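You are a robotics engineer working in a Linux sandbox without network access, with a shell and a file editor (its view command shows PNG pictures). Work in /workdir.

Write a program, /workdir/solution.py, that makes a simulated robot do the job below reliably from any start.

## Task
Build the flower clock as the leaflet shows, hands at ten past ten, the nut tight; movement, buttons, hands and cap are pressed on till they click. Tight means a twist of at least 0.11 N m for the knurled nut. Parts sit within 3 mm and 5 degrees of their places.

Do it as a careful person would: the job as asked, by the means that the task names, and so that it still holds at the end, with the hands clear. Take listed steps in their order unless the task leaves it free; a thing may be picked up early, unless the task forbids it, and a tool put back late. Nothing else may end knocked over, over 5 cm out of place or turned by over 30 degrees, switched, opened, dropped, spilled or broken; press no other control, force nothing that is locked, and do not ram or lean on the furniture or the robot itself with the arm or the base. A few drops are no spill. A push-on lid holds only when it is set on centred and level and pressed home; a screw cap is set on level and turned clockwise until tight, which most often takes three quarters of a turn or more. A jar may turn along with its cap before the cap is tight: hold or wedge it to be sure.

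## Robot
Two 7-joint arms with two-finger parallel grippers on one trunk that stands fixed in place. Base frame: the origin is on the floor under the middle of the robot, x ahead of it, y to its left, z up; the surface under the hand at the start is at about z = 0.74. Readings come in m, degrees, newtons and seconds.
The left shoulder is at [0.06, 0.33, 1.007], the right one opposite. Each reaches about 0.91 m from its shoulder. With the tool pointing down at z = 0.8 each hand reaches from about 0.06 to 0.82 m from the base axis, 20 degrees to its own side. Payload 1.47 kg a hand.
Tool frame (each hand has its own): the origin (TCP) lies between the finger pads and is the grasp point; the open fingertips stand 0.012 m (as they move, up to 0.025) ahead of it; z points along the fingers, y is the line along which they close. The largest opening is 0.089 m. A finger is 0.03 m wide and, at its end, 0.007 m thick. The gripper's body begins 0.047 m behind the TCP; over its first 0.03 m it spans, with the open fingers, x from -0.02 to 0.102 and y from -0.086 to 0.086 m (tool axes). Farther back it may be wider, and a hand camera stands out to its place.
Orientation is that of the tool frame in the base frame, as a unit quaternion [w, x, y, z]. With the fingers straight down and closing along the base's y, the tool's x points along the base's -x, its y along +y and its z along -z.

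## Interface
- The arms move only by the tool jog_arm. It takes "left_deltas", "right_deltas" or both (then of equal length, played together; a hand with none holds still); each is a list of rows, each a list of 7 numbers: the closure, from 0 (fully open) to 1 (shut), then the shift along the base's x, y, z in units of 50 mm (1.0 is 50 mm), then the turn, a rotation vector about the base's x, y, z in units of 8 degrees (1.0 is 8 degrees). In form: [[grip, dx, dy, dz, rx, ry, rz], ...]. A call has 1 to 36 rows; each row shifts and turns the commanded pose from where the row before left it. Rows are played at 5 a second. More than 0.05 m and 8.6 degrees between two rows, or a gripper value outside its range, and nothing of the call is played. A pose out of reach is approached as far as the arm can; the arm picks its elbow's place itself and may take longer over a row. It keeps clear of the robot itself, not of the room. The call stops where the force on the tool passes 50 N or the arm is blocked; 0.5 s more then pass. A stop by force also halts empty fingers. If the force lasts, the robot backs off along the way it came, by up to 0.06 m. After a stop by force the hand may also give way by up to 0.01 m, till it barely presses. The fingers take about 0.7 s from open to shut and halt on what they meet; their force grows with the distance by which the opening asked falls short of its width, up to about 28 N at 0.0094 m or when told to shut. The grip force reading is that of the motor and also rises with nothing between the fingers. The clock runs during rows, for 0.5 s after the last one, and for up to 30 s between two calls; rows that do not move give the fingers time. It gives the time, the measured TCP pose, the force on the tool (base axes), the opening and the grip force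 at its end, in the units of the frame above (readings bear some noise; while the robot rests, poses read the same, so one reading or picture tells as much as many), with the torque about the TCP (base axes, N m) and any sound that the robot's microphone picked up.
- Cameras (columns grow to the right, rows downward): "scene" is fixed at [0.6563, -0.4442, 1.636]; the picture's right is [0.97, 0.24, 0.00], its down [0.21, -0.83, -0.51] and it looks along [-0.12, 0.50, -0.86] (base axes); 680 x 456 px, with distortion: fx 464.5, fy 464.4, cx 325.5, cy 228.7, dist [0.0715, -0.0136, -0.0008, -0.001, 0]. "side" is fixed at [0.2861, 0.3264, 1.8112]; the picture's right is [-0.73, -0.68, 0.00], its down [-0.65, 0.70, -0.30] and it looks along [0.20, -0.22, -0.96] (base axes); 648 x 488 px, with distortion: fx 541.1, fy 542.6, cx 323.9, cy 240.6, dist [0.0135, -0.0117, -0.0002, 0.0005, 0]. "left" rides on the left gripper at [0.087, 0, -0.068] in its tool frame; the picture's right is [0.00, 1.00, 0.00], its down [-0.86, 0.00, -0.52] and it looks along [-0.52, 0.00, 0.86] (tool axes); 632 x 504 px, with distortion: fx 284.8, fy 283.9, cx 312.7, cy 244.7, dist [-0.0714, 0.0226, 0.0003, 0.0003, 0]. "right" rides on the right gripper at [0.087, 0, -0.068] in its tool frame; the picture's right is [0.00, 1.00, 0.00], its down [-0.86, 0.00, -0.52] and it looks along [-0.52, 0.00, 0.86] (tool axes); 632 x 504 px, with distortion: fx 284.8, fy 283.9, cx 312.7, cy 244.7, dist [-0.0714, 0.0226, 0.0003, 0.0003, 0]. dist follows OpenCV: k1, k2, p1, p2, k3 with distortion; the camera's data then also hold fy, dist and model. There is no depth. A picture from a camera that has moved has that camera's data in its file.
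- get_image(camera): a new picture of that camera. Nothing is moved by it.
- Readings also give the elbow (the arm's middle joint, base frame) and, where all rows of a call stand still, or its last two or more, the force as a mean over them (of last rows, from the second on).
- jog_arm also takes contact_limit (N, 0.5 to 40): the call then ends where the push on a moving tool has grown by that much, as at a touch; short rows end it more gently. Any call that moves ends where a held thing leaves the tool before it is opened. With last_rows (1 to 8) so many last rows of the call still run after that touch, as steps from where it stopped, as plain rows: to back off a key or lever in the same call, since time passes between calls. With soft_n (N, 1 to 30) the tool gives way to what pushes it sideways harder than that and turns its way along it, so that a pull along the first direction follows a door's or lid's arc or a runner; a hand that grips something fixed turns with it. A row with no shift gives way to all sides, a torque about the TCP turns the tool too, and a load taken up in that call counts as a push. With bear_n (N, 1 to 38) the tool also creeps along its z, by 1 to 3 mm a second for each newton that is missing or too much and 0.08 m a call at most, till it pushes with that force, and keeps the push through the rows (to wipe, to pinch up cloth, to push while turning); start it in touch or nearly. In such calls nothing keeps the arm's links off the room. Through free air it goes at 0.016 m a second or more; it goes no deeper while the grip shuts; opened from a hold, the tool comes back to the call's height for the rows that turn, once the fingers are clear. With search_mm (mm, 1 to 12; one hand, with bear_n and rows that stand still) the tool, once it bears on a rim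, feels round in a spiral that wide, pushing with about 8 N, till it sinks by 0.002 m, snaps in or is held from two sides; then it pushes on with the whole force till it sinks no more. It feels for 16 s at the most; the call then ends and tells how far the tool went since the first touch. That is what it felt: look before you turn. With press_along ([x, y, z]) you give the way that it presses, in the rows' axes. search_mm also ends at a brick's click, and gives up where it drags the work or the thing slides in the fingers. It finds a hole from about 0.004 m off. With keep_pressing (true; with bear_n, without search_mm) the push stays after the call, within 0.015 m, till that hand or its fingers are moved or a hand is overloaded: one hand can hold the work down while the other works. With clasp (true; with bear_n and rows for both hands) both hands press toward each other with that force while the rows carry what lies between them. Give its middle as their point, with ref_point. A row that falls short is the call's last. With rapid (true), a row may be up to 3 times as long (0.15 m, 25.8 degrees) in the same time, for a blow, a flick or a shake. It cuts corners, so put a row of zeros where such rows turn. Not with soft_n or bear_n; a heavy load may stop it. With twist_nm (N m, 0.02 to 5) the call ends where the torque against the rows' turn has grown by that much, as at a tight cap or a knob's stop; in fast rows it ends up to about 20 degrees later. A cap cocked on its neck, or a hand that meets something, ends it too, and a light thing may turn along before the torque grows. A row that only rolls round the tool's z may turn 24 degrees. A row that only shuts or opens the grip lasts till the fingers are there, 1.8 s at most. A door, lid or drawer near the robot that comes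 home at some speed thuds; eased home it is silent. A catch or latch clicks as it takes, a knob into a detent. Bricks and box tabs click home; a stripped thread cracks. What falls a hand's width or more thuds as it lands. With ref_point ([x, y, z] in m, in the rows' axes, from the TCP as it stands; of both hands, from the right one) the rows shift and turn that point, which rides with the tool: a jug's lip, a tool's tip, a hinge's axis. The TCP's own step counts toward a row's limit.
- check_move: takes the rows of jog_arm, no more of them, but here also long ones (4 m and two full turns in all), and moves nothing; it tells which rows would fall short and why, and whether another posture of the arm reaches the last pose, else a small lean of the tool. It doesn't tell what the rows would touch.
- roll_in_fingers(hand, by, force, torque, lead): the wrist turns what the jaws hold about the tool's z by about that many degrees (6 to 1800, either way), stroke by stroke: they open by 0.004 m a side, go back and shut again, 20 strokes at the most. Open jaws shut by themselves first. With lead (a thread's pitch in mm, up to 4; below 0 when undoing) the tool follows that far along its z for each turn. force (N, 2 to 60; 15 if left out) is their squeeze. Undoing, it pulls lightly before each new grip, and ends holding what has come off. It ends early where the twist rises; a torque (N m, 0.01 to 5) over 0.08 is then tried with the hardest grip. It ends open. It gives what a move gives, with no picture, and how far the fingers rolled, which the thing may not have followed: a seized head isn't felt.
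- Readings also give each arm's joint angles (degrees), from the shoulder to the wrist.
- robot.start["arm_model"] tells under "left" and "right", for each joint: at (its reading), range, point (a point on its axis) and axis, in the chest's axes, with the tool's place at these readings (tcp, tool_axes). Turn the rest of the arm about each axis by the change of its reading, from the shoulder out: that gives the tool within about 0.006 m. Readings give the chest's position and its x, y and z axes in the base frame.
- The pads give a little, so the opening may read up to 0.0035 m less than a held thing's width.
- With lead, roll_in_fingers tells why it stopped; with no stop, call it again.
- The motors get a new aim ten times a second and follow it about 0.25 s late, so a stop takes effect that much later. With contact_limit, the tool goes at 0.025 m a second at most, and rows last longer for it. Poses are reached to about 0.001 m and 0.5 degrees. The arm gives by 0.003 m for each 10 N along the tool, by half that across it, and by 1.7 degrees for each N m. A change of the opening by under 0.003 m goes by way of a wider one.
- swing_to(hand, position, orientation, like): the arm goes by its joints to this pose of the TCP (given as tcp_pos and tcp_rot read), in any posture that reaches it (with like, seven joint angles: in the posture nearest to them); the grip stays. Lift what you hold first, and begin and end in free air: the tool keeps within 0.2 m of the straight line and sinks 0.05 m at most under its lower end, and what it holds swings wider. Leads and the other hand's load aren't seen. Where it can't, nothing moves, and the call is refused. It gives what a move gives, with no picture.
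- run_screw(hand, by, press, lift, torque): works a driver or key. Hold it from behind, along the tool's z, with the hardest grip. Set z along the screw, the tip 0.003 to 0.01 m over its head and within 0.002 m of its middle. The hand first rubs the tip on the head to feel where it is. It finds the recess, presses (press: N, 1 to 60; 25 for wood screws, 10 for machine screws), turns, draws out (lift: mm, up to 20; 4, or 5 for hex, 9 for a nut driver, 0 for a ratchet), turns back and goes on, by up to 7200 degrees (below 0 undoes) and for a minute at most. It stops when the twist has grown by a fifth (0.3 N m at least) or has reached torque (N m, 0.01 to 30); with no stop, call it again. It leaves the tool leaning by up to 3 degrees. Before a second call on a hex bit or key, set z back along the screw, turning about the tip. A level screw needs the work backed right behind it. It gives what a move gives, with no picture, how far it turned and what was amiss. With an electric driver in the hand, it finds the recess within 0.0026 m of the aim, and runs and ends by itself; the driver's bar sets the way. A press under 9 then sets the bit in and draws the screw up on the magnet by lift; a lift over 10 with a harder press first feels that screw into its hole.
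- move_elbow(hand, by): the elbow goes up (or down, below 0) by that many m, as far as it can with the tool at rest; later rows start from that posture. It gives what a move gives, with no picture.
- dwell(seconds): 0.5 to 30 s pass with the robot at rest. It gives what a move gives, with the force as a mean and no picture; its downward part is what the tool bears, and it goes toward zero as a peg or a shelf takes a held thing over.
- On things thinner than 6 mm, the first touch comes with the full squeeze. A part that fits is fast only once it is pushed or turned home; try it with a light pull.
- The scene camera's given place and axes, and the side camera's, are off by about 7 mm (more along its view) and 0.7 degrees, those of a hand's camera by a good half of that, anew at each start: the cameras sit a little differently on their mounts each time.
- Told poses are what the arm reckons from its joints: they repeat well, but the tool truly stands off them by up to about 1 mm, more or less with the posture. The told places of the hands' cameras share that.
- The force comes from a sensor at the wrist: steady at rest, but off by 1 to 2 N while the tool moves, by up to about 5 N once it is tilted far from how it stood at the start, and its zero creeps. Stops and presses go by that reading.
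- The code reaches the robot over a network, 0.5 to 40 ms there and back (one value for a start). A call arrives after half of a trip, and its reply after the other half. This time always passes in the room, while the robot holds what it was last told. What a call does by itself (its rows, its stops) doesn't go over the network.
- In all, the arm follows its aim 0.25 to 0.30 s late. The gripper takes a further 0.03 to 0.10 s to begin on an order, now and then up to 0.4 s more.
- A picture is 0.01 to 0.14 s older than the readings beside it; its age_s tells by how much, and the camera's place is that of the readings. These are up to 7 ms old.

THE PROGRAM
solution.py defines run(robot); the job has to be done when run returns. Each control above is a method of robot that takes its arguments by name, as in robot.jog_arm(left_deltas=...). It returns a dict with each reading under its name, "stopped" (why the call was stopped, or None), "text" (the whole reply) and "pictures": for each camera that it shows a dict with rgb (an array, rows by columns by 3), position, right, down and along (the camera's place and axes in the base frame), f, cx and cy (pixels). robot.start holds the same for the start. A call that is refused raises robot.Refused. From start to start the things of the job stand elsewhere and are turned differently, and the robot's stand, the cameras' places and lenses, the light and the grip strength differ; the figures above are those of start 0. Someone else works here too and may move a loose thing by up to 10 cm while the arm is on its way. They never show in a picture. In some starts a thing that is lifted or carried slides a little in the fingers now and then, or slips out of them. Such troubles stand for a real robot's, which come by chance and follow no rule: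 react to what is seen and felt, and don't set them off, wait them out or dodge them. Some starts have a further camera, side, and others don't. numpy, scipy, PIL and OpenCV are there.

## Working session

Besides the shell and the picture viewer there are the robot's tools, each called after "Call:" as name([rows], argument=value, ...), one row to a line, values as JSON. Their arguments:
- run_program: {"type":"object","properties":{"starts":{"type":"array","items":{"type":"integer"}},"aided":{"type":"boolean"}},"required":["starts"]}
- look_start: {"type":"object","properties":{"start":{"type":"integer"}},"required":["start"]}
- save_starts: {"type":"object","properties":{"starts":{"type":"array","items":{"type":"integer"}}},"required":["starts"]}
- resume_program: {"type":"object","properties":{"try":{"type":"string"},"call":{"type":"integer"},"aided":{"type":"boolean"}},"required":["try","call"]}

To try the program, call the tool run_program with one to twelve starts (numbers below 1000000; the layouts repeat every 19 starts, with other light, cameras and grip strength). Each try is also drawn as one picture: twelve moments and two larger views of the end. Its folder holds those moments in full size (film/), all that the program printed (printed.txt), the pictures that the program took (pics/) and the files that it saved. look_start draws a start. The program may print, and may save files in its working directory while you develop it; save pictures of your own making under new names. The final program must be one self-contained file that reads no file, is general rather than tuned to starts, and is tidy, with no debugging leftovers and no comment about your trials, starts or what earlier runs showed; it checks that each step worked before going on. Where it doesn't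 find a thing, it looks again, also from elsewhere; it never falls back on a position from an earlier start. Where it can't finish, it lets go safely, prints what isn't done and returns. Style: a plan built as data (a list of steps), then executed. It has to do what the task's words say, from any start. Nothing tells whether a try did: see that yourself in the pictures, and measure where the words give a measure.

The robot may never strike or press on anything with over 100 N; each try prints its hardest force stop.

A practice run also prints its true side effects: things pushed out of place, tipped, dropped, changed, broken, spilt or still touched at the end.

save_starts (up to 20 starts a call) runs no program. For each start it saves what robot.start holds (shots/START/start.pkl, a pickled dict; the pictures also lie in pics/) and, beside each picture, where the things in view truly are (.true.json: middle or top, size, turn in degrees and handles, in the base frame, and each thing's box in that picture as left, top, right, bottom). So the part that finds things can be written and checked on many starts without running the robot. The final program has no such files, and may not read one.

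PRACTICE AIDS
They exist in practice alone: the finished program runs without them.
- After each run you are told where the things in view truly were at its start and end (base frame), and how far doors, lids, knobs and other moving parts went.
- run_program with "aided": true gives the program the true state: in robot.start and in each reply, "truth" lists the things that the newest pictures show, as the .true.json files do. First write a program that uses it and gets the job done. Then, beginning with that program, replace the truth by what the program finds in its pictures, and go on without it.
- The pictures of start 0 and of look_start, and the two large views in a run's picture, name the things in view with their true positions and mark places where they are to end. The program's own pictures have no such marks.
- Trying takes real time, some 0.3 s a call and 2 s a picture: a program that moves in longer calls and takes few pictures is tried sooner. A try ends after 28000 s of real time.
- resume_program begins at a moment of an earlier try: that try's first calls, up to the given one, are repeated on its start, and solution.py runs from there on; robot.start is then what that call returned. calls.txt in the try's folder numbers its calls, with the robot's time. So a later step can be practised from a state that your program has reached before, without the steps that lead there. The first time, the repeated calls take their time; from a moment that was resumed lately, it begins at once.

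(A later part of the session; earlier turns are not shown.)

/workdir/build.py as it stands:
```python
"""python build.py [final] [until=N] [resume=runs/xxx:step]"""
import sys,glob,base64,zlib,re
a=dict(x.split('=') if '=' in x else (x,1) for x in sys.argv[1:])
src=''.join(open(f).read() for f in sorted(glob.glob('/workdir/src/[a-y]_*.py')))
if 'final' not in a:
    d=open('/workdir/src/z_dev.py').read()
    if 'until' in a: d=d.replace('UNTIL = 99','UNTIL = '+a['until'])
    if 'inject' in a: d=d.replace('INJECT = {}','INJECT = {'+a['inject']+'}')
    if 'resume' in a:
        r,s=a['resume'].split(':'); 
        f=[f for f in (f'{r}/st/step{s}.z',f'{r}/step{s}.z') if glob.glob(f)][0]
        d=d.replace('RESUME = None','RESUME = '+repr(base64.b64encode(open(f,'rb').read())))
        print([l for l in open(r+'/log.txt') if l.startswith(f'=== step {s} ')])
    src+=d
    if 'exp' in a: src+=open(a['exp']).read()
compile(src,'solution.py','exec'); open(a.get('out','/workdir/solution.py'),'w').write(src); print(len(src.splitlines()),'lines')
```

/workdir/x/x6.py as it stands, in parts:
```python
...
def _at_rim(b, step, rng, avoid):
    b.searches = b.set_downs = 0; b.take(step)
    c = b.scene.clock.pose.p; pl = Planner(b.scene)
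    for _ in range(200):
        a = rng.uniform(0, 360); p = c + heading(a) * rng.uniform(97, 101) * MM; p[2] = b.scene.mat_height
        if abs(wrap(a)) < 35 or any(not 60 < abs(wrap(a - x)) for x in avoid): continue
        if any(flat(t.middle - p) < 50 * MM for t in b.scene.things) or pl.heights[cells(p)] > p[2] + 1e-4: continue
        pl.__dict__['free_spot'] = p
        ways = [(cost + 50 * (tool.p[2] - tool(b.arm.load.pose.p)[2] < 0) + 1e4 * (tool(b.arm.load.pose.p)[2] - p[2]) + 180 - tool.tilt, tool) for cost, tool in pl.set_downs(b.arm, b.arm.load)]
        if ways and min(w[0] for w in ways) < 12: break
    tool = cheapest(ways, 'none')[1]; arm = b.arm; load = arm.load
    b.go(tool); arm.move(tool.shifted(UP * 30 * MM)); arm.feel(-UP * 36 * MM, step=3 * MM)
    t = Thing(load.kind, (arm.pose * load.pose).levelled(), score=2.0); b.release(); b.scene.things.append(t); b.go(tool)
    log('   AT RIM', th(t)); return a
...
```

```bash
cd /workdir && sed -i 's/b.searches = b.set_downs = 0; b.take(step)/b.searches = b.set_downs = 0; b.take(replace(step, seat=Pose(UP * 0.06)))/' x/x6.py && python build.py exp=x/x6.py; (timeout 200 python fake6.py 5 2>&1 | tail -5) & timeout 200 python fake6.py 3 2>&1 | tail -5; wait; grep "AT RIM\|push" /tmp/fake[35]/log.txt | cut -c1-160
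```

```text
2279 lines
step 19 False clock moved 2
purple button at 12: force
step 5 True clock moved 1
sim 804s real 84s cpu 83s calls 425 pics 73 0:38 1:42 2:20 19:520! 5:98
fast 2 thread 4.5
purple button at 12: the purple button could not be taken
purple button at 12: the purple button could not be taken
step 5 False clock moved 2
sim 1003s real 134s cpu 133s calls 551 pics 99 0:34 1:42 2:21 19:398! 5:438!
fast 1 thread 4.5
/tmp/fake3/log.txt:   AT RIM cap (563.7 131.4 750.4) y-10.0 t0.0 s2.00
/tmp/fake3/log.txt:   AT RIM purple button (693.4 157.1 750.5) y-150.0 t0.0 s2.00
/tmp/fake3/log.txt:109 184s l free.push.go.travel 11r d(-126.9 11.7 -0.0) a82  -> (551.0 141.5 843.0) F[0, 0, 0.0] Tz0 w0.0 g0.2 q0,-17  
/tmp/fake3/log.txt:110 187s l take.free.push.feel 14r d(-0.0 0.0 -48.9) a0 {'contact_limit': 2.0} -> (551.0 141.5 794.1) F[0, 0, 0.0] Tz0 w0.0 g0.2 q0,-17  
/tmp/fake3/log.txt:111 188s l take.free.push.feel 10r d(19.2 -15.2 0.0) a0 {'contact_limit': 8} -> (557.4 136.4 805.2) F[0, 0, 0.4] Tz0 w0.0 g0.2 q0,-17 contact
/tmp/fake3/log.txt:112 189s l take.free.push.shift 2r d(-3.1 2.5 0.0) a0  -> (554.2 138.9 805.0) F[0, 0, 0.0] Tz0 w0.0 g0.2 q0,-17  
/tmp/fake3/log.txt:118 205s l free.push.go.travel 12r d(208.2 -326.1 -157.0) a66  -> (549.2 143.2 843.0) F[0, 0, 0.0] Tz0 w0.0 g0.2 q0,-18  
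/tmp/fake3/log.txt:119 208s l take.free.push.feel 13r d(0.0 0.0 -47.3) a0 {'contact_limit': 2.0} -> (549.2 143.2 795.7) F[0, 0, 0.0] Tz0 w0.0 g0.2 q0,-18  
/tmp/fake3/log.txt:120 210s l take.free.push.feel 10r d(20.9 -17.0 0.0) a0 {'contact_limit': 8} -> (557.9 136.2 805.2) F[0, 0, 0.4] Tz0 w0.0 g0.2 q0,-18 contact
/tmp/fake3/log.txt:121 210s l take.free.push.shift 2r d(-3.1 2.5 0.0) a0  -> (554.8 138.7 805.0) F[0, 0, 0.0] Tz0 w0.0 g0.2 q0,-18  
/tmp/fake3/log.txt:127 227s l free.push.go.travel 12r d(208.2 -326.1 -157.0) a66  -> (549.2 143.2 843.0) F[0, 0, 0.0] Tz0 w0.0 g0.2 q0,-18  
/tmp/fake3/log.txt:128 230s l take.free.push.feel 13r d(0.0 0.0 -47.3) a0 {'contact_limit': 2.0} -> (549.2 143.2 795.7) F[0, 0, 0.0] Tz0 w0.0 g0.2 q0,-18  
/tmp/fake3/log.txt:129 231s l take.free.push.feel 10r d(20.9 -17.0 0.0) a0 {'contact_limit': 8} -> (557.3 136.6 805.2) F[0, 0, 0.4] Tz0 w0.0 g0.2 q0,-18 contact
/tmp/fake3/log.txt:130 232s l take.free.push.shift 2r d(-3.1 2.5 0.0) a0  -> (554.2 139.1 805.0) F[0, 0, 0.0] Tz0 w0.0 g0.2 q0,-18  
/tmp/fake3/log.txt:136 248s l free.push.go.travel 12r d(208.2 -326.1 -157.0) a66  -> (549.2 143.2 843.0) F[0, 0, 0.0] Tz0 w0.0 g0.2 q0,-18  
/tmp/fake3/log.txt:137 251s l take.free.push.feel 13r d(0.0 -0.0 -47.3) a0 {'contact_limit': 2.0} -> (549.2 143.2 795.7) F[0, 0, 0.0] Tz0 w0.0 g0.2 q0,-18  
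/tmp/fake3/log.txt:138 252s l take.free.push.feel 10r d(20.9 -17.0 0.0) a0 {'contact_limit': 8} -> (557.9 136.2 805.2) F[0, 0, 0.4] Tz0 w0.0 g0.2 q0,-18 contact
/tmp/fake3/log.txt:139 253s l take.free.push.shift 2r d(-3.1 2.5 0.0) a0  -> (554.8 138.7 805.0) F[0, 0, 0.0] Tz0 w0.0 g0.2 q0,-18  
/tmp/fake3/log.txt:145 269s l free.push.go.travel 12r d(208.2 -326.1 -157.0) a66  -> (549.2 143.2 843.0) F[0, 0, 0.0] Tz0 w0.0 g0.2 q0,-18  
/tmp/fake3/log.txt:146 272s l take.free.push.feel 13r d(-0.0 0.0 -47.3) a0 {'contact_limit': 2.0} -> (549.2 143.2 795.7) F[0, 0, 0.0] Tz0 w0.0 g0.2 q0,-18  
/tmp/fake3/log.txt:147 274s l take.free.push.feel 10r d(20.9 -17.0 0.0) a0 {'contact_limit': 8} -> (557.3 136.6 805.2) F[0, 0, 0.4] Tz0 w0.0 g0.2 q0,-18 contact
/tmp/fake3/log.txt:148 275s l take.free.push.shift 2r d(-3.1 2.5 0.0) a0  -> (554.2 139.1 805.0) F[0, 0, 0.0] Tz0 w0.0 g0.2 q0,-18  
/tmp/fake3/log.txt:154 291s l free.push.go.travel 12r d(208.2 -326.1 -157.0) a66  -> (549.2 143.2 843.0) F[0, 0, 0.0] Tz0 w0.0 g0.2 q0,-18  
/tmp/fake3/log.txt:155 294s l take.free.push.feel 13r d(0.0 0.0 -47.3) a0 {'contact_limit': 2.0} -> (549.2 143.2 795.7) F[0, 0, 0.0] Tz0 w0.0 g0.2 q0,-18  
/tmp/fake3/log.txt:156 295s l take.free.push.feel 10r d(20.9 -17.0 0.0) a0 {'contact_limit': 8} -> (557.9 136.2 805.2) F[0, 0, 0.4] Tz0 w0.0 g0.2 q0,-18 contact
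/tmp/fake3/log.txt:157 296s l take.free.push.shift 2r d(-3.1 2.5 0.0) a0  -> (554.8 138.7 805.0) F[0, 0, 0.0] Tz0 w0.0 g0.2 q0,-18  
/tmp/fake3/log.txt:163 312s l free.push.go.travel 12r d(208.2 -326.1 -157.0) a66  -> (549.2 143.2 843.0) F[0, 0, 0.0] Tz0 w0.0 g0.2 q0,-18  
/tmp/fake3/log.txt:164 315s l take.free.push.feel 13r d(0.0 0.0 -47.3) a0 {'contact_limit': 2.0} -> (549.2 143.2 795.7) F[0, 0, 0.0] Tz0 w0.0 g0.2 q0,-18  
/tmp/fake3/log.txt:165 317s l take.free.push.feel 10r d(20.9 -17.0 0.0) a0 {'contact_limit': 8} -> (557.3 136.6 805.2) F[0, 0, 0.4] Tz0 w0.0 g0.2 q0,-18 contact
/tmp/fake3/log.txt:166 317s l take.free.push.shift 2r d(-3.1 2.5 0.0) a0  -> (554.2 139.1 805.0) F[0, 0, 0.0] Tz0 w0.0 g0.2 q0,-18  
/tmp/fake3/log.txt:172 334s l free.push.go.travel 12r d(208.2 -326.1 -157.0) a66  -> (549.2 143.2 843.0) F[0, 0, 0.0] Tz0 w0.0 g0.2 q0,-18  
/tmp/fake3/log.txt:173 337s l take.free.push.feel 13r d(0.0 0.0 -47.3) a0 {'contact_limit': 2.0} -> (549.2 143.2 795.7) F[0, 0, 0.0] Tz0 w0.0 g0.2 q0,-18  
/tmp/fake3/log.txt:174 338s l take.free.push.feel 10r d(20.9 -17.0 0.0) a0 {'contact_limit': 8} -> (557.3 136.6 805.2) F[0, 0, 0.4] Tz0 w0.0 g0.2 q0,-18 contact
/tmp/fake3/log.txt:175 339s l take.free.push.shift 2r d(-3.1 2.5 0.0) a0  -> (554.2 139.1 805.0) F[0, 0, 0.0] Tz0 w0.0 g0.2 q0,-18  
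/tmp/fake3/log.txt:181 355s l free.push.go.travel 12r d(208.2 -326.1 -157.0) a66  -> (549.2 143.2 843.0) F[0, 0, 0.0] Tz0 w0.0 g0.2 q0,-18  
/tmp/fake3/log.txt:182 358s l take.free.push.feel 13r d(0.0 0.0 -47.3) a0 {'contact_limit': 2.0} -> (549.2 143.2 795.7) F[0, 0, 0.0] Tz0 w0.0 g0.2 q0,-18  
/tmp/fake3/log.txt:183 359s l take.free.push.feel 10r d(20.9 -17.0 0.0) a0 {'contact_limit': 8} -> (557.3 136.6 805.2) F[0, 0, 0.4] Tz0 w0.0 g0.2 q0,-18 contact
/tmp/fake3/log.txt:184 360s l take.free.push.shift 2r d(-3.1 2.5 0.0) a0  -> (554.2 139.1 805.0) F[0, 0, 0.0] Tz0 w0.0 g0.2 q0,-18  
/tmp/fake3/log.txt:190 376s l free.push.go.travel 12r d(208.2 -326.1 -157.0) a66  -> (549.2 143.2 843.0) F[0, 0, 0.0] Tz0 w0.0 g0.2 q0,-18  
/tmp/fake3/log.txt:191 379s l take.free.push.feel 13r d(0.0 -0.0 -47.3) a0 {'contact_limit': 2.0} -> (549.2 143.2 795.7) F[0, 0, 0.0] Tz0 w0.0 g0.2 q0,-18  
/tmp/fake3/log.txt:192 381s l take.free.push.feel 10r d(20.9 -17.0 0.0) a0 {'contact_limit': 8} -> (557.3 136.6 805.2) F[0, 0, 0.4] Tz0 w0.0 g0.2 q0,-18 contact
/tmp/fake3/log.txt:193 382s l take.free.push.shift 2r d(-3.1 2.5 0.0) a0  -> (554.2 139.1 805.0) F[0, 0, 0.0] Tz0 w0.0 g0.2 q0,-18  
/tmp/fake3/log.txt:199 398s l free.push.go.travel 12r d(208.2 -326.1 -157.0) a66  -> (549.2 143.2 843.0) F[0, 0, 0.0] Tz0 w0.0 g0.2 q0,-18  
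/tmp/fake3/log.txt:200 401s l take.free.push.feel 13r d(0.0 -0.0 -47.3) a0 {'contact_limit': 2.0} -> (549.2 143.2 795.7) F[0, 0, 0.0] Tz0 w0.0 g0.2 q0,-18  
/tmp/fake3/log.txt:201 402s l take.free.push.feel 10r d(20.9 -17.0 0.0) a0 {'contact_limit': 8} -> (557.9 136.2 805.2) F[0, 0, 0.4] Tz0 w0.0 g0.2 q0,-18 contact
/tmp/fake3/log.txt:202 403s l take.free.push.shift 2r d(-3.1 2.5 0.0) a0  -> (554.8 138.7 805.0) F[0, 0, 0.0] Tz0 w0.0 g0.2 q0,-18  
/tmp/fake3/log.txt:208 419s l free.push.go.travel 12r d(208.2 -326.1 -157.0) a66  -> (549.2 143.2 843.0) F[0, 0, 0.0] Tz0 w0.0 g0.2 q0,-18  
/tmp/fake3/log.txt:209 422s l take.free.push.feel 13r d(0.0 -0.0 -47.3) a0 {'contact_limit': 2.0} -> (549.2 143.2 795.7) F[0, 0, 0.0] Tz0 w0.0 g0.2 q0,-18  
/tmp/fake3/log.txt:210 424s l take.free.push.feel 10r d(20.9 -17.0 0.0) a0 {'contact_limit': 8} -> (557.3 136.6 805.2) F[0, 0, 0.4] Tz0 w0.0 g0.2 q0,-18 contact
/tmp/fake3/log.txt:211 424s l take.free.push.shift 2r d(-3.1 2.5 0.0) a0  -> (554.2 139.1 805.0) F[0, 0, 0.0] Tz0 w0.0 g0.2 q0,-18  
/tmp/fake3/log.txt:223 450s l free.push.go.travel 12r d(-128.2 -74.9 -107.4) a88  -> (552.0 143.8 843.0) F[0, 0, 0.0] Tz0 w0.0 g0.2 q0,-17  
/tmp/fake3/log.txt:224 453s l take.free.push.feel 13r d(-0.0 0.0 -47.4) a0 {'contact_limit': 2.0} -> (552.0 143.8 795.6) F[0, 0, 0.0] Tz0 w0.0 g0.2 q0,-17  
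/tmp/fake3/log.txt:225 454s l take.free.push.feel 9r d(18.9 -14.7 0.0) a0 {'contact_limit': 8} -> (559.7 137.8 805.2) F[0, 0, 0.4] Tz0 w0.0 g0.2 q0,-17 contact 
/tmp/fake3/log.txt:226 455s l take.free.push.shift 2r d(-3.2 2.4 0.0) a0  -> (556.5 140.2 805.0) F[0, 0, 0.0] Tz0 w0.0 g0.2 q0,-17  
/tmp/fake3/log.txt:229 462s l free.push.go.travel 12r d(-128.2 -74.9 -107.4) a88  -> (552.0 143.8 843.0) F[0, 0, 0.0] Tz0 w0.0 g0.2 q0,-17  
/tmp/fake3/log.txt:230 465s l take.free.push.feel 13r d(-0.0 0.0 -47.4) a0 {'contact_limit': 2.0} -> (552.0 143.8 795.6) F[0, 0, 0.0] Tz0 w0.0 g0.2 q0,-17  
/tmp/fake3/log.txt:231 466s l take.free.push.feel 9r d(18.9 -14.7 0.0) a0 {'contact_limit': 8} -> (559.7 137.8 805.2) F[0, 0, 0.4] Tz0 w0.0 g0.2 q0,-17 contact 
/tmp/fake3/log.txt:232 467s l take.free.push.shift 2r d(-3.2 2.4 0.0) a0  -> (556.5 140.2 805.0) F[0, 0, 0.0] Tz0 w0.0 g0.2 q0,-17  
/tmp/fake3/log.txt:235 473s l free.push.go.travel 12r d(-128.2 -74.9 -107.4) a88  -> (552.0 143.8 843.0) F[0, 0, 0.0] Tz0 w0.0 g0.2 q0,-17  
/tmp/fake3/log.txt:236 476s l take.free.push.feel 13r d(-0.0 0.0 -47.4) a0 {'contact_limit': 2.0} -> (552.0 143.8 795.6) F[0, 0, 0.0] Tz0 w0.0 g0.2 q0,-17  
/tmp/fake3/log.txt:237 478s l take.free.push.feel 9r d(18.9 -14.7 0.0) a0 {'contact_limit': 8} -> (559.7 137.8 805.2) F[0, 0, 0.4] Tz0 w0.0 g0.2 q0,-17 contact 
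/tmp/fake3/log.txt:238 479s l take.free.push.shift 2r d(-3.2 2.4 0.0) a0  -> (556.5 140.2 805.0) F[0, 0, 0.0] Tz0 w0.0 g0.2 q0,-17  
/tmp/fake3/log.txt:241 485s l free.push.go.travel 12r d(-128.2 -74.9 -107.4) a88  -> (552.0 143.8 843.0) F[0, 0, 0.0] Tz0 w0.0 g0.2 q0,-17  
/tmp/fake3/log.txt:242 488s l take.free.push.feel 13r d(-0.0 0.0 -47.4) a0 {'contact_limit': 2.0} -> (552.0 143.8 795.6) F[0, 0, 0.0] Tz0 w0.0 g0.2 q0,-17  
/tmp/fake3/log.txt:243 489s l take.free.push.feel 9r d(18.9 -14.7 0.0) a0 {'contact_limit': 8} -> (559.7 137.8 805.2) F[0, 0, 0.4] Tz0 w0.0 g0.2 q0,-17 contact 
/tmp/fake3/log.txt:244 490s l take.free.push.shift 2r d(-3.2 2.4 0.0) a0  -> (556.5 140.2 805.0) F[0, 0, 0.0] Tz0 w0.0 g0.2 q0,-17  
/tmp/fake3/log.txt:247 497s l free.push.go.travel 12r d(-128.2 -74.9 -107.4) a88  -> (552.0 143.8 843.0) F[0, 0, 0.0] Tz0 w0.0 g0.2 q0,-17  
/tmp/fake3/log.txt:248 500s l take.free.push.feel 13r d(-0.0 0.0 -47.4) a0 {'contact_limit': 2.0} -> (552.0 143.8 795.6) F[0, 0, 0.0] Tz0 w0.0 g0.2 q0,-17  
/tmp/fake3/log.txt:249 501s l take.free.push.feel 9r d(18.9 -14.7 0.0) a0 {'contact_limit': 8} -> (559.7 137.8 805.2) F[0, 0, 0.4] Tz0 w0.0 g0.2 q0,-17 contact 
/tmp/fake3/log.txt:250 502s l take.free.push.shift 2r d(-3.2 2.4 0.0) a0  -> (556.5 140.2 805.0) F[0, 0, 0.0] Tz0 w0.0 g0.2 q0,-17  
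/tmp/fake3/log.txt:253 508s l free.push.go.travel 12r d(-128.2 -74.9 -107.4) a88  -> (552.0 143.8 843.0) F[0, 0, 0.0] Tz0 w0.0 g0.2 q0,-17  
/tmp/fake3/log.txt:254 512s l take.free.push.feel 13r d(-0.0 0.0 -47.4) a0 {'contact_limit': 2.0} -> (552.0 143.8 795.6) F[0, 0, 0.0] Tz0 w0.0 g0.2 q0,-17  
/tmp/fake3/log.txt:255 513s l take.free.push.feel 9r d(18.9 -14.7 0.0) a0 {'contact_limit': 8} -> (559.7 137.8 805.2) F[0, 0, 0.4] Tz0 w0.0 g0.2 q0,-17 contact 
/tmp/fake3/log.txt:256 514s l take.free.push.shift 2r d(-3.2 2.4 0.0) a0  -> (556.5 140.2 805.0) F[0, 0, 0.0] Tz0 w0.0 g0.2 q0,-17  
/tmp/fake3/log.txt:259 520s l free.push.go.travel 12r d(-128.2 -74.9 -107.4) a88  -> (552.0 143.8 843.0) F[0, 0, 0.0] Tz0 w0.0 g0.2 q0,-17  
/tmp/fake3/log.txt:260 523s l take.free.push.feel 13r d(-0.0 0.0 -47.4) a0 {'contact_limit': 2.0} -> (552.0 143.8 795.6) F[0, 0, 0.0] Tz0 w0.0 g0.2 q0,-17  
/tmp/fake3/log.txt:261 525s l take.free.push.feel 9r d(18.9 -14.7 0.0) a0 {'contact_limit': 8} -> (559.7 137.8 805.2) F[0, 0, 0.4] Tz0 w0.0 g0.2 q0,-17 contact 
/tmp/fake3/log.txt:262 525s l take.free.push.shift 2r d(-3.2 2.4 0.0) a0  -> (556.5 140.2 805.0) F[0, 0, 0.0] Tz0 w0.0 g0.2 q0,-17  
/tmp/fake3/log.txt:265 532s l free.push.go.travel 12r d(-128.2 -74.9 -107.4) a88  -> (552.0 143.8 843.0) F[0, 0, 0.0] Tz0 w0.0 g0.2 q0,-17  
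/tmp/fake3/log.txt:266 535s l take.free.push.feel 13r d(-0.0 0.0 -47.4) a0 {'contact_limit': 2.0} -> (552.0 143.8 795.6) F[0, 0, 0.0] Tz0 w0.0 g0.2 q0,-17  
/tmp/fake3/log.txt:267 536s l take.free.push.feel 9r d(18.9 -14.7 0.0) a0 {'contact_limit': 8} -> (559.7 137.8 805.2) F[0, 0, 0.4] Tz0 w0.0 g0.2 q0,-17 contact 
/tmp/fake3/log.txt:268 537s l take.free.push.shift 2r d(-3.2 2.4 0.0) a0  -> (556.5 140.2 805.0) F[0, 0, 0.0] Tz0 w0.0 g0.2 q0,-17  
/tmp/fake3/log.txt:271 544s l free.push.go.travel 12r d(-128.2 -74.9 -107.4) a88  -> (552.0 143.8 843.0) F[0, 0, 0.0] Tz0 w0.0 g0.2 q0,-17  
/tmp/fake3/log.txt:272 547s l take.free.push.feel 13r d(-0.0 0.0 -47.4) a0 {'contact_limit': 2.0} -> (552.0 143.8 795.6) F[0, 0, 0.0] Tz0 w0.0 g0.2 q0,-17  
/tmp/fake3/log.txt:273 548s l take.free.push.feel 9r d(18.9 -14.7 0.0) a0 {'contact_limit': 8} -> (559.7 137.8 805.2) F[0, 0, 0.4] Tz0 w0.0 g0.2 q0,-17 contact 
/tmp/fake3/log.txt:274 549s l take.free.push.shift 2r d(-3.2 2.4 0.0) a0  -> (556.5 140.2 805.0) F[0, 0, 0.0] Tz0 w0.0 g0.2 q0,-17  
/tmp/fake3/log.txt:277 555s l free.push.go.travel 12r d(-128.2 -74.9 -107.4) a88  -> (552.0 143.8 843.0) F[0, 0, 0.0] Tz0 w0.0 g0.2 q0,-17  
/tmp/fake3/log.txt:278 558s l take.free.push.feel 13r d(-0.0 0.0 -47.4) a0 {'contact_limit': 2.0} -> (552.0 143.8 795.6) F[0, 0, 0.0] Tz0 w0.0 g0.2 q0,-17  
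/tmp/fake3/log.txt:279 560s l take.free.push.feel 9r d(18.9 -14.7 0.0) a0 {'contact_limit': 8} -> (559.7 137.8 805.2) F[0, 0, 0.4] Tz0 w0.0 g0.2 q0,-17 contact 
/tmp/fake3/log.txt:280 561s l take.free.push.shift 2r d(-3.2 2.4 0.0) a0  -> (556.5 140.2 805.0) F[0, 0, 0.0] Tz0 w0.0 g0.2 q0,-17  
/tmp/fake3/log.txt:283 567s l free.push.go.travel 12r d(-128.2 -74.9 -107.4) a88  -> (552.0 143.8 843.0) F[0, 0, 0.0] Tz0 w0.0 g0.2 q0,-17  
/tmp/fake3/log.txt:284 570s l take.free.push.feel 13r d(-0.0 0.0 -47.4) a0 {'contact_limit': 2.0} -> (552.0 143.8 795.6) F[0, 0, 0.0] Tz0 w0.0 g0.2 q0,-17  
/tmp/fake3/log.txt:285 571s l take.free.push.feel 9r d(18.9 -14.7 0.0) a0 {'contact_limit': 8} -> (559.7 137.8 805.2) F[0, 0, 0.4] Tz0 w0.0 g0.2 q0,-17 contact 
/tmp/fake3/log.txt:286 572s l take.free.push.shift 2r d(-3.2 2.4 0.0) a0  -> (556.5 140.2 805.0) F[0, 0, 0.0] Tz0 w0.0 g0.2 q0,-17  
/tmp/fake3/log.txt:289 579s l free.push.go.travel 12r d(-128.2 -74.9 -107.4) a88  -> (552.0 143.8 843.0) F[0, 0, 0.0] Tz0 w0.0 g0.2 q0,-17  
/tmp/fake3/log.txt:290 582s l take.free.push.feel 13r d(-0.0 0.0 -47.4) a0 {'contact_limit': 2.0} -> (552.0 143.8 795.6) F[0, 0, 0.0] Tz0 w0.0 g0.2 q0,-17  
/tmp/fake3/log.txt:291 583s l take.free.push.feel 9r d(18.9 -14.7 0.0) a0 {'contact_limit': 8} -> (559.7 137.8 805.2) F[0, 0, 0.4] Tz0 w0.0 g0.2 q0,-17 contact 
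/tmp/fake3/log.txt:292 584s l take.free.push.shift 2r d(-3.2 2.4 0.0) a0  -> (556.5 140.2 805.0) F[0, 0, 0.0] Tz0 w0.0 g0.2 q0,-17  
/tmp/fake3/log.txt:299 594s l free.push.go.travel 6r d(-126.9 -75.5 -107.4) a1  -> (553.3 143.2 843.0) F[0, 0, 0.0] Tz0 w0.0 g0.2 q0,-18  
/tmp/fake3/log.txt:300 597s l take.free.push.feel 13r d(-0.0 0.0 -47.5) a0 {'contact_limit': 2.0} -> (553.3 143.2 795.5) F[0, 0, 0.0] Tz0 w0.0 g0.2 q0,-18  
< truncated lines 112-354 >
..., 0.4] Tz0 w0.0 g0.2 q0,-94 contact 
/tmp/fake5/log.txt:388 662s l take.free.push.shift 2r d(-2.4 -3.2 0.0) a0  -> (527.0 28.5 805.0) F[0, 0, 0.0] Tz0 w0.0 g0.2 q0,-93  
/tmp/fake5/log.txt:391 666s l free.push.go.travel 6r d(-107.1 -95.0 -107.4) a14  -> (523.6 23.8 843.0) F[0, 0, 0.0] Tz0 w0.0 g0.2 q0,-93  
/tmp/fake5/log.txt:392 669s l take.free.push.feel 13r d(-0.0 0.0 -47.6) a0 {'contact_limit': 2.0} -> (523.6 23.8 795.4) F[0, 0, 0.0] Tz0 w0.0 g0.2 q0,-93  
/tmp/fake5/log.txt:393 670s l take.free.push.feel 10r d(15.8 21.7 0.0) a0 {'contact_limit': 8} -> (529.3 31.7 805.2) F[0, 0, 0.4] Tz0 w0.0 g0.2 q0,-94 contact 
/tmp/fake5/log.txt:394 671s l take.free.push.shift 2r d(-2.4 -3.2 0.0) a0  -> (527.0 28.5 805.0) F[0, 0, 0.0] Tz0 w0.0 g0.2 q0,-93  
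/tmp/fake5/log.txt:401 684s l free.push.go.travel 21r d(-105.7 -92.9 -107.4) a166  -> (525.0 25.9 843.0) F[0, 0, 0.0] Tz0 w0.0 g0.2 q0,-93  
/tmp/fake5/log.txt:402 687s l take.free.push.feel 13r d(0.0 -0.0 -47.5) a0 {'contact_limit': 2.0} -> (525.0 25.9 795.5) F[0, 0, 0.0] Tz0 w0.0 g0.2 q0,-93  
/tmp/fake5/log.txt:403 689s l take.free.push.feel 10r d(14.5 19.6 0.0) a0 {'contact_limit': 8} -> (529.2 31.7 805.2) F[0, 0, 0.4] Tz0 w0.0 g0.2 q0,-94 contact 
/tmp/fake5/log.txt:404 689s l take.free.push.shift 2r d(-2.4 -3.2 0.0) a0  -> (526.9 28.5 805.0) F[0, 0, 0.0] Tz0 w0.0 g0.2 q0,-94  
/tmp/fake5/log.txt:407 699s l free.push.go.travel 21r d(-105.7 -92.9 -107.4) a166  -> (525.0 25.9 843.0) F[0, 0, 0.0] Tz0 w0.0 g0.2 q0,-93  
/tmp/fake5/log.txt:408 703s l take.free.push.feel 13r d(0.0 0.0 -47.5) a0 {'contact_limit': 2.0} -> (525.0 25.9 795.5) F[0, 0, 0.0] Tz0 w0.0 g0.2 q0,-93  
/tmp/fake5/log.txt:409 704s l take.free.push.feel 10r d(14.5 19.6 0.0) a0 {'contact_limit': 8} -> (529.2 31.7 805.2) F[0, 0, 0.4] Tz0 w0.0 g0.2 q0,-94 contact 
/tmp/fake5/log.txt:410 705s l take.free.push.shift 2r d(-2.4 -3.2 0.0) a0  -> (526.9 28.5 805.0) F[0, 0, 0.0] Tz0 w0.0 g0.2 q0,-94  
/tmp/fake5/log.txt:413 715s l free.push.go.travel 21r d(-105.7 -92.9 -107.4) a166  -> (525.0 25.9 843.0) F[0, 0, 0.0] Tz0 w0.0 g0.2 q0,-93  
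/tmp/fake5/log.txt:414 718s l take.free.push.feel 13r d(-0.0 -0.0 -47.5) a0 {'contact_limit': 2.0} -> (525.0 25.9 795.5) F[0, 0, 0.0] Tz0 w0.0 g0.2 q0,-93  
/tmp/fake5/log.txt:415 719s l take.free.push.feel 10r d(14.5 19.6 0.0) a0 {'contact_limit': 8} -> (529.2 31.7 805.2) F[0, 0, 0.4] Tz0 w0.0 g0.2 q0,-94 contact 
/tmp/fake5/log.txt:416 720s l take.free.push.shift 2r d(-2.4 -3.2 0.0) a0  -> (526.9 28.5 805.0) F[0, 0, 0.0] Tz0 w0.0 g0.2 q0,-94  
/tmp/fake5/log.txt:419 730s l free.push.go.travel 21r d(-105.7 -92.9 -107.4) a166  -> (525.0 25.9 843.0) F[0, 0, 0.0] Tz0 w0.0 g0.2 q0,-93  
/tmp/fake5/log.txt:420 733s l take.free.push.feel 13r d(-0.0 0.0 -47.5) a0 {'contact_limit': 2.0} -> (525.0 25.9 795.5) F[0, 0, 0.0] Tz0 w0.0 g0.2 q0,-93  
/tmp/fake5/log.txt:421 734s l take.free.push.feel 10r d(14.5 19.6 0.0) a0 {'contact_limit': 8} -> (529.2 31.7 805.2) F[0, 0, 0.4] Tz0 w0.0 g0.2 q0,-94 contact 
/tmp/fake5/log.txt:422 735s l take.free.push.shift 2r d(-2.4 -3.2 0.0) a0  -> (526.9 28.5 805.0) F[0, 0, 0.0] Tz0 w0.0 g0.2 q0,-94  
/tmp/fake5/log.txt:425 745s l free.push.go.travel 21r d(-105.7 -92.9 -107.4) a166  -> (525.0 25.9 843.0) F[0, 0, 0.0] Tz0 w0.0 g0.2 q0,-93  
/tmp/fake5/log.txt:426 748s l take.free.push.feel 13r d(0.0 0.0 -47.5) a0 {'contact_limit': 2.0} -> (525.0 25.9 795.5) F[0, 0, 0.0] Tz0 w0.0 g0.2 q0,-93  
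/tmp/fake5/log.txt:427 749s l take.free.push.feel 10r d(14.5 19.6 0.0) a0 {'contact_limit': 8} -> (529.2 31.7 805.2) F[0, 0, 0.4] Tz0 w0.0 g0.2 q0,-94 contact 
/tmp/fake5/log.txt:428 750s l take.free.push.shift 2r d(-2.4 -3.2 0.0) a0  -> (526.9 28.5 805.0) F[0, 0, 0.0] Tz0 w0.0 g0.2 q0,-94  
/tmp/fake5/log.txt:431 760s l free.push.go.travel 21r d(-105.7 -92.9 -107.4) a166  -> (525.0 25.9 843.0) F[0, 0, 0.0] Tz0 w0.0 g0.2 q0,-93  
/tmp/fake5/log.txt:432 763s l take.free.push.feel 13r d(0.0 -0.0 -47.5) a0 {'contact_limit': 2.0} -> (525.0 25.9 795.5) F[0, 0, 0.0] Tz0 w0.0 g0.2 q0,-93  
/tmp/fake5/log.txt:433 764s l take.free.push.feel 10r d(14.5 19.6 0.0) a0 {'contact_limit': 8} -> (529.2 31.7 805.2) F[0, 0, 0.4] Tz0 w0.0 g0.2 q0,-94 contact 
/tmp/fake5/log.txt:434 765s l take.free.push.shift 2r d(-2.4 -3.2 0.0) a0  -> (526.9 28.5 805.0) F[0, 0, 0.0] Tz0 w0.0 g0.2 q0,-94  
/tmp/fake5/log.txt:437 775s l free.push.go.travel 21r d(-105.7 -92.9 -107.4) a166  -> (525.0 25.9 843.0) F[0, 0, 0.0] Tz0 w0.0 g0.2 q0,-93  
/tmp/fake5/log.txt:438 778s l take.free.push.feel 13r d(0.0 -0.0 -47.5) a0 {'contact_limit': 2.0} -> (525.0 25.9 795.5) F[0, 0, 0.0] Tz0 w0.0 g0.2 q0,-93  
/tmp/fake5/log.txt:439 779s l take.free.push.feel 10r d(14.5 19.6 0.0) a0 {'contact_limit': 8} -> (529.2 31.7 805.2) F[0, 0, 0.4] Tz0 w0.0 g0.2 q0,-94 contact 
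/tmp/fake5/log.txt:440 780s l take.free.push.shift 2r d(-2.4 -3.2 0.0) a0  -> (526.9 28.5 805.0) F[0, 0, 0.0] Tz0 w0.0 g0.2 q0,-94  
/tmp/fake5/log.txt:443 790s l free.push.go.travel 21r d(-105.7 -92.9 -107.4) a166  -> (525.0 25.9 843.0) F[0, 0, 0.0] Tz0 w0.0 g0.2 q0,-93  
/tmp/fake5/log.txt:444 793s l take.free.push.feel 13r d(-0.0 -0.0 -47.5) a0 {'contact_limit': 2.0} -> (525.0 25.9 795.5) F[0, 0, 0.0] Tz0 w0.0 g0.2 q0,-93  
/tmp/fake5/log.txt:445 794s l take.free.push.feel 10r d(14.5 19.6 0.0) a0 {'contact_limit': 8} -> (529.3 31.7 805.2) F[0, 0, 0.4] Tz0 w0.0 g0.2 q0,-94 contact 
/tmp/fake5/log.txt:446 795s l take.free.push.shift 2r d(-2.4 -3.2 0.0) a0  -> (526.9 28.5 805.0) F[0, 0, 0.0] Tz0 w0.0 g0.2 q0,-94  
/tmp/fake5/log.txt:449 805s l free.push.go.travel 21r d(-105.7 -92.9 -107.4) a166  -> (525.0 25.9 843.0) F[0, 0, 0.0] Tz0 w0.0 g0.2 q0,-93  
/tmp/fake5/log.txt:450 808s l take.free.push.feel 13r d(0.0 -0.0 -47.5) a0 {'contact_limit': 2.0} -> (525.0 25.9 795.5) F[0, 0, 0.0] Tz0 w0.0 g0.2 q0,-93  
/tmp/fake5/log.txt:451 809s l take.free.push.feel 10r d(14.5 19.6 0.0) a0 {'contact_limit': 8} -> (529.2 31.7 805.2) F[0, 0, 0.4] Tz0 w0.0 g0.2 q0,-94 contact 
/tmp/fake5/log.txt:452 810s l take.free.push.shift 2r d(-2.4 -3.2 0.0) a0  -> (526.9 28.5 805.0) F[0, 0, 0.0] Tz0 w0.0 g0.2 q0,-94  
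/tmp/fake5/log.txt:455 820s l free.push.go.travel 21r d(-105.7 -92.9 -107.4) a166  -> (525.0 25.9 843.0) F[0, 0, 0.0] Tz0 w0.0 g0.2 q0,-93  
/tmp/fake5/log.txt:456 823s l take.free.push.feel 13r d(-0.0 -0.0 -47.5) a0 {'contact_limit': 2.0} -> (525.0 25.9 795.5) F[0, 0, 0.0] Tz0 w0.0 g0.2 q0,-93  
/tmp/fake5/log.txt:457 824s l take.free.push.feel 10r d(14.5 19.6 0.0) a0 {'contact_limit': 8} -> (529.2 31.7 805.2) F[0, 0, 0.4] Tz0 w0.0 g0.2 q0,-94 contact 
/tmp/fake5/log.txt:458 825s l take.free.push.shift 2r d(-2.4 -3.2 0.0) a0  -> (526.9 28.5 805.0) F[0, 0, 0.0] Tz0 w0.0 g0.2 q0,-94  
/tmp/fake5/log.txt:461 835s l free.push.go.travel 21r d(-105.7 -92.9 -107.4) a166  -> (525.0 25.9 843.0) F[0, 0, 0.0] Tz0 w0.0 g0.2 q0,-93  
/tmp/fake5/log.txt:462 838s l take.free.push.feel 13r d(-0.0 -0.0 -47.5) a0 {'contact_limit': 2.0} -> (525.0 25.9 795.5) F[0, 0, 0.0] Tz0 w0.0 g0.2 q0,-93  
/tmp/fake5/log.txt:463 840s l take.free.push.feel 10r d(14.5 19.6 0.0) a0 {'contact_limit': 8} -> (529.2 31.7 805.2) F[0, 0, 0.4] Tz0 w0.0 g0.2 q0,-94 contact 
/tmp/fake5/log.txt:464 840s l take.free.push.shift 2r d(-2.4 -3.2 0.0) a0  -> (526.9 28.5 805.0) F[0, 0, 0.0] Tz0 w0.0 g0.2 q0,-94  
/tmp/fake5/log.txt:467 850s l free.push.go.travel 21r d(-105.7 -92.9 -107.4) a166  -> (525.0 25.9 843.0) F[0, 0, 0.0] Tz0 w0.0 g0.2 q0,-93  
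/tmp/fake5/log.txt:468 854s l take.free.push.feel 13r d(0.0 0.0 -47.5) a0 {'contact_limit': 2.0} -> (525.0 25.9 795.5) F[0, 0, 0.0] Tz0 w0.0 g0.2 q0,-93  
/tmp/fake5/log.txt:469 855s l take.free.push.feel 10r d(14.5 19.6 0.0) a0 {'contact_limit': 8} -> (529.2 31.7 805.2) F[0, 0, 0.4] Tz0 w0.0 g0.2 q0,-94 contact 
/tmp/fake5/log.txt:470 856s l take.free.push.shift 2r d(-2.4 -3.2 0.0) a0  -> (526.9 28.5 805.0) F[0, 0, 0.0] Tz0 w0.0 g0.2 q0,-94  
/tmp/fake5/log.txt:477 868s l free.push.go.travel 11r d(-106.8 -94.1 -107.4) a77  -> (523.9 24.7 843.0) F[0, 0, 0.0] Tz0 w0.0 g0.2 q0,-94  
/tmp/fake5/log.txt:478 871s l take.free.push.feel 13r d(0.0 0.0 -47.5) a0 {'contact_limit': 2.0} -> (523.9 24.7 795.5) F[0, 0, 0.0] Tz0 w0.0 g0.2 q0,-94  
/tmp/fake5/log.txt:479 872s l take.free.push.feel 10r d(15.6 20.8 0.0) a0 {'contact_limit': 8} -> (529.1 31.7 805.2) F[0, 0, 0.4] Tz0 w0.0 g0.2 q0,-94 contact 
/tmp/fake5/log.txt:480 873s l take.free.push.shift 2r d(-2.4 -3.2 0.0) a0  -> (526.7 28.5 805.0) F[0, 0, 0.0] Tz0 w0.0 g0.2 q0,-94  
/tmp/fake5/log.txt:483 879s l free.push.go.travel 11r d(-106.8 -94.1 -107.4) a77  -> (523.9 24.7 843.0) F[0, 0, 0.0] Tz0 w0.0 g0.2 q0,-94  
/tmp/fake5/log.txt:484 882s l take.free.push.feel 13r d(-0.0 0.0 -47.5) a0 {'contact_limit': 2.0} -> (523.9 24.7 795.5) F[0, 0, 0.0] Tz0 w0.0 g0.2 q0,-94  
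/tmp/fake5/log.txt:485 883s l take.free.push.feel 10r d(15.6 20.8 0.0) a0 {'contact_limit': 8} -> (529.1 31.7 805.2) F[0, 0, 0.4] Tz0 w0.0 g0.2 q0,-94 contact 
/tmp/fake5/log.txt:486 884s l take.free.push.shift 2r d(-2.4 -3.2 0.0) a0  -> (526.7 28.5 805.0) F[0, 0, 0.0] Tz0 w0.0 g0.2 q0,-94  
/tmp/fake5/log.txt:489 890s l free.push.go.travel 11r d(-106.8 -94.1 -107.4) a77  -> (523.9 24.7 843.0) F[0, 0, 0.0] Tz0 w0.0 g0.2 q0,-94  
/tmp/fake5/log.txt:490 893s l take.free.push.feel 13r d(0.0 0.0 -47.5) a0 {'contact_limit': 2.0} -> (523.9 24.7 795.5) F[0, 0, 0.0] Tz0 w0.0 g0.2 q0,-94  
/tmp/fake5/log.txt:491 894s l take.free.push.feel 10r d(15.6 20.8 0.0) a0 {'contact_limit': 8} -> (529.1 31.7 805.2) F[0, 0, 0.4] Tz0 w0.0 g0.2 q0,-94 contact 
/tmp/fake5/log.txt:492 895s l take.free.push.shift 2r d(-2.4 -3.2 0.0) a0  -> (526.7 28.5 805.0) F[0, 0, 0.0] Tz0 w0.0 g0.2 q0,-94  
/tmp/fake5/log.txt:495 901s l free.push.go.travel 11r d(-106.8 -94.1 -107.4) a77  -> (523.9 24.7 843.0) F[0, 0, 0.0] Tz0 w0.0 g0.2 q0,-94  
/tmp/fake5/log.txt:496 904s l take.free.push.feel 13r d(0.0 0.0 -47.5) a0 {'contact_limit': 2.0} -> (523.9 24.7 795.5) F[0, 0, 0.0] Tz0 w0.0 g0.2 q0,-94  
/tmp/fake5/log.txt:497 905s l take.free.push.feel 10r d(15.6 20.8 0.0) a0 {'contact_limit': 8} -> (529.1 31.7 805.2) F[0, 0, 0.4] Tz0 w0.0 g0.2 q0,-94 contact 
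/tmp/fake5/log.txt:498 906s l take.free.push.shift 2r d(-2.4 -3.2 0.0) a0  -> (526.7 28.5 805.0) F[0, 0, 0.0] Tz0 w0.0 g0.2 q0,-94  
/tmp/fake5/log.txt:501 912s l free.push.go.travel 11r d(-106.8 -94.1 -107.4) a77  -> (523.9 24.7 843.0) F[0, 0, 0.0] Tz0 w0.0 g0.2 q0,-94  
/tmp/fake5/log.txt:502 915s l take.free.push.feel 13r d(0.0 0.0 -47.5) a0 {'contact_limit': 2.0} -> (523.9 24.7 795.5) F[0, 0, 0.0] Tz0 w0.0 g0.2 q0,-94  
/tmp/fake5/log.txt:503 916s l take.free.push.feel 10r d(15.6 20.8 0.0) a0 {'contact_limit': 8} -> (529.1 31.7 805.2) F[0, 0, 0.4] Tz0 w0.0 g0.2 q0,-94 contact 
/tmp/fake5/log.txt:504 917s l take.free.push.shift 2r d(-2.4 -3.2 0.0) a0  -> (526.7 28.5 805.0) F[0, 0, 0.0] Tz0 w0.0 g0.2 q0,-94  
/tmp/fake5/log.txt:507 923s l free.push.go.travel 11r d(-106.8 -94.1 -107.4) a77  -> (523.9 24.7 843.0) F[0, 0, 0.0] Tz0 w0.0 g0.2 q0,-94  
/tmp/fake5/log.txt:508 926s l take.free.push.feel 13r d(0.0 0.0 -47.5) a0 {'contact_limit': 2.0} -> (523.9 24.7 795.5) F[0, 0, 0.0] Tz0 w0.0 g0.2 q0,-94  
/tmp/fake5/log.txt:509 928s l take.free.push.feel 10r d(15.6 20.8 0.0) a0 {'contact_limit': 8} -> (529.1 31.7 805.2) F[0, 0, 0.4] Tz0 w0.0 g0.2 q0,-94 contact 
/tmp/fake5/log.txt:510 928s l take.free.push.shift 2r d(-2.4 -3.2 0.0) a0  -> (526.7 28.5 805.0) F[0, 0, 0.0] Tz0 w0.0 g0.2 q0,-94  
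/tmp/fake5/log.txt:513 934s l free.push.go.travel 11r d(-106.8 -94.1 -107.4) a77  -> (523.9 24.7 843.0) F[0, 0, 0.0] Tz0 w0.0 g0.2 q0,-94  
/tmp/fake5/log.txt:514 938s l take.free.push.feel 13r d(-0.0 0.0 -47.6) a0 {'contact_limit': 2.0} -> (523.9 24.7 795.5) F[0, 0, 0.0] Tz0 w0.0 g0.2 q0,-94  
/tmp/fake5/log.txt:515 939s l take.free.push.feel 10r d(15.6 20.8 0.0) a0 {'contact_limit': 8} -> (529.1 31.7 805.2) F[0, 0, 0.4] Tz0 w0.0 g0.2 q0,-94 contact 
/tmp/fake5/log.txt:516 940s l take.free.push.shift 2r d(-2.4 -3.2 0.0) a0  -> (526.7 28.5 805.0) F[0, 0, 0.0] Tz0 w0.0 g0.2 q0,-94  
/tmp/fake5/log.txt:519 946s l free.push.go.travel 11r d(-106.8 -94.1 -107.4) a77  -> (523.9 24.7 843.0) F[0, 0, 0.0] Tz0 w0.0 g0.2 q0,-94  
/tmp/fake5/log.txt:520 949s l take.free.push.feel 13r d(-0.0 0.0 -47.5) a0 {'contact_limit': 2.0} -> (523.9 24.7 795.5) F[0, 0, 0.0] Tz0 w0.0 g0.2 q0,-94  
/tmp/fake5/log.txt:521 950s l take.free.push.feel 10r d(15.6 20.8 0.0) a0 {'contact_limit': 8} -> (529.1 31.7 805.2) F[0, 0, 0.4] Tz0 w0.0 g0.2 q0,-94 contact 
/tmp/fake5/log.txt:522 951s l take.free.push.shift 2r d(-2.4 -3.2 0.0) a0  -> (526.7 28.5 805.0) F[0, 0, 0.0] Tz0 w0.0 g0.2 q0,-94  
/tmp/fake5/log.txt:525 957s l free.push.go.travel 11r d(-106.8 -94.1 -107.4) a77  -> (523.9 24.7 843.0) F[0, 0, 0.0] Tz0 w0.0 g0.2 q0,-94  
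/tmp/fake5/log.txt:526 960s l take.free.push.feel 13r d(0.0 -0.0 -47.5) a0 {'contact_limit': 2.0} -> (523.9 24.7 795.5) F[0, 0, 0.0] Tz0 w0.0 g0.2 q0,-94  
/tmp/fake5/log.txt:527 961s l take.free.push.feel 10r d(15.6 20.8 0.0) a0 {'contact_limit': 8} -> (529.1 31.7 805.2) F[0, 0, 0.4] Tz0 w0.0 g0.2 q0,-94 contact 
/tmp/fake5/log.txt:528 962s l take.free.push.shift 2r d(-2.4 -3.2 0.0) a0  -> (526.7 28.5 805.0) F[0, 0, 0.0] Tz0 w0.0 g0.2 q0,-94  
/tmp/fake5/log.txt:531 968s l free.push.go.travel 11r d(-106.8 -94.1 -107.4) a77  -> (523.9 24.7 843.0) F[0, 0, 0.0] Tz0 w0.0 g0.2 q0,-94  
/tmp/fake5/log.txt:532 971s l take.free.push.feel 13r d(-0.0 -0.0 -47.5) a0 {'contact_limit': 2.0} -> (523.9 24.7 795.5) F[0, 0, 0.0] Tz0 w0.0 g0.2 q0,-94  
/tmp/fake5/log.txt:533 972s l take.free.push.feel 10r d(15.6 20.8 0.0) a0 {'contact_limit': 8} -> (529.1 31.7 805.2) F[0, 0, 0.4] Tz0 w0.0 g0.2 q0,-94 contact 
/tmp/fake5/log.txt:534 973s l take.free.push.shift 2r d(-2.4 -3.2 0.0) a0  -> (526.7 28.5 805.0) F[0, 0, 0.0] Tz0 w0.0 g0.2 q0,-94  
/tmp/fake5/log.txt:537 979s l free.push.go.travel 11r d(-106.8 -94.1 -107.4) a77  -> (523.9 24.7 843.0) F[0, 0, 0.0] Tz0 w0.0 g0.2 q0,-94  
/tmp/fake5/log.txt:538 982s l take.free.push.feel 13r d(-0.0 -0.0 -47.5) a0 {'contact_limit': 2.0} -> (523.9 24.7 795.5) F[0, 0, 0.0] Tz0 w0.0 g0.2 q0,-94  
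/tmp/fake5/log.txt:539 983s l take.free.push.feel 10r d(15.6 20.8 0.0) a0 {'contact_limit': 8} -> (529.1 31.7 805.2) F[0, 0, 0.4] Tz0 w0.0 g0.2 q0,-94 contact 
/tmp/fake5/log.txt:540 984s l take.free.push.shift 2r d(-2.4 -3.2 0.0) a0  -> (526.7 28.5 805.0) F[0, 0, 0.0] Tz0 w0.0 g0.2 q0,-94  
/tmp/fake5/log.txt:543 990s l free.push.go.travel 11r d(-106.8 -94.1 -107.4) a77  -> (523.9 24.7 843.0) F[0, 0, 0.0] Tz0 w0.0 g0.2 q0,-94  
/tmp/fake5/log.txt:544 993s l take.free.push.feel 13r d(0.0 0.0 -47.5) a0 {'contact_limit': 2.0} -> (523.9 24.7 795.5) F[0, 0, 0.0] Tz0 w0.0 g0.2 q0,-94  
/tmp/fake5/log.txt:545 994s l take.free.push.feel 10r d(15.6 20.8 0.0) a0 {'contact_limit': 8} -> (529.1 31.7 805.2) F[0, 0, 0.4] Tz0 w0.0 g0.2 q0,-94 contact 
/tmp/fake5/log.txt:546 995s l take.free.push.shift 2r d(-2.4 -3.2 0.0) a0  -> (526.7 28.5 805.0) F[0, 0, 0.0] Tz0 w0.0 g0.2 q0,-94  
```

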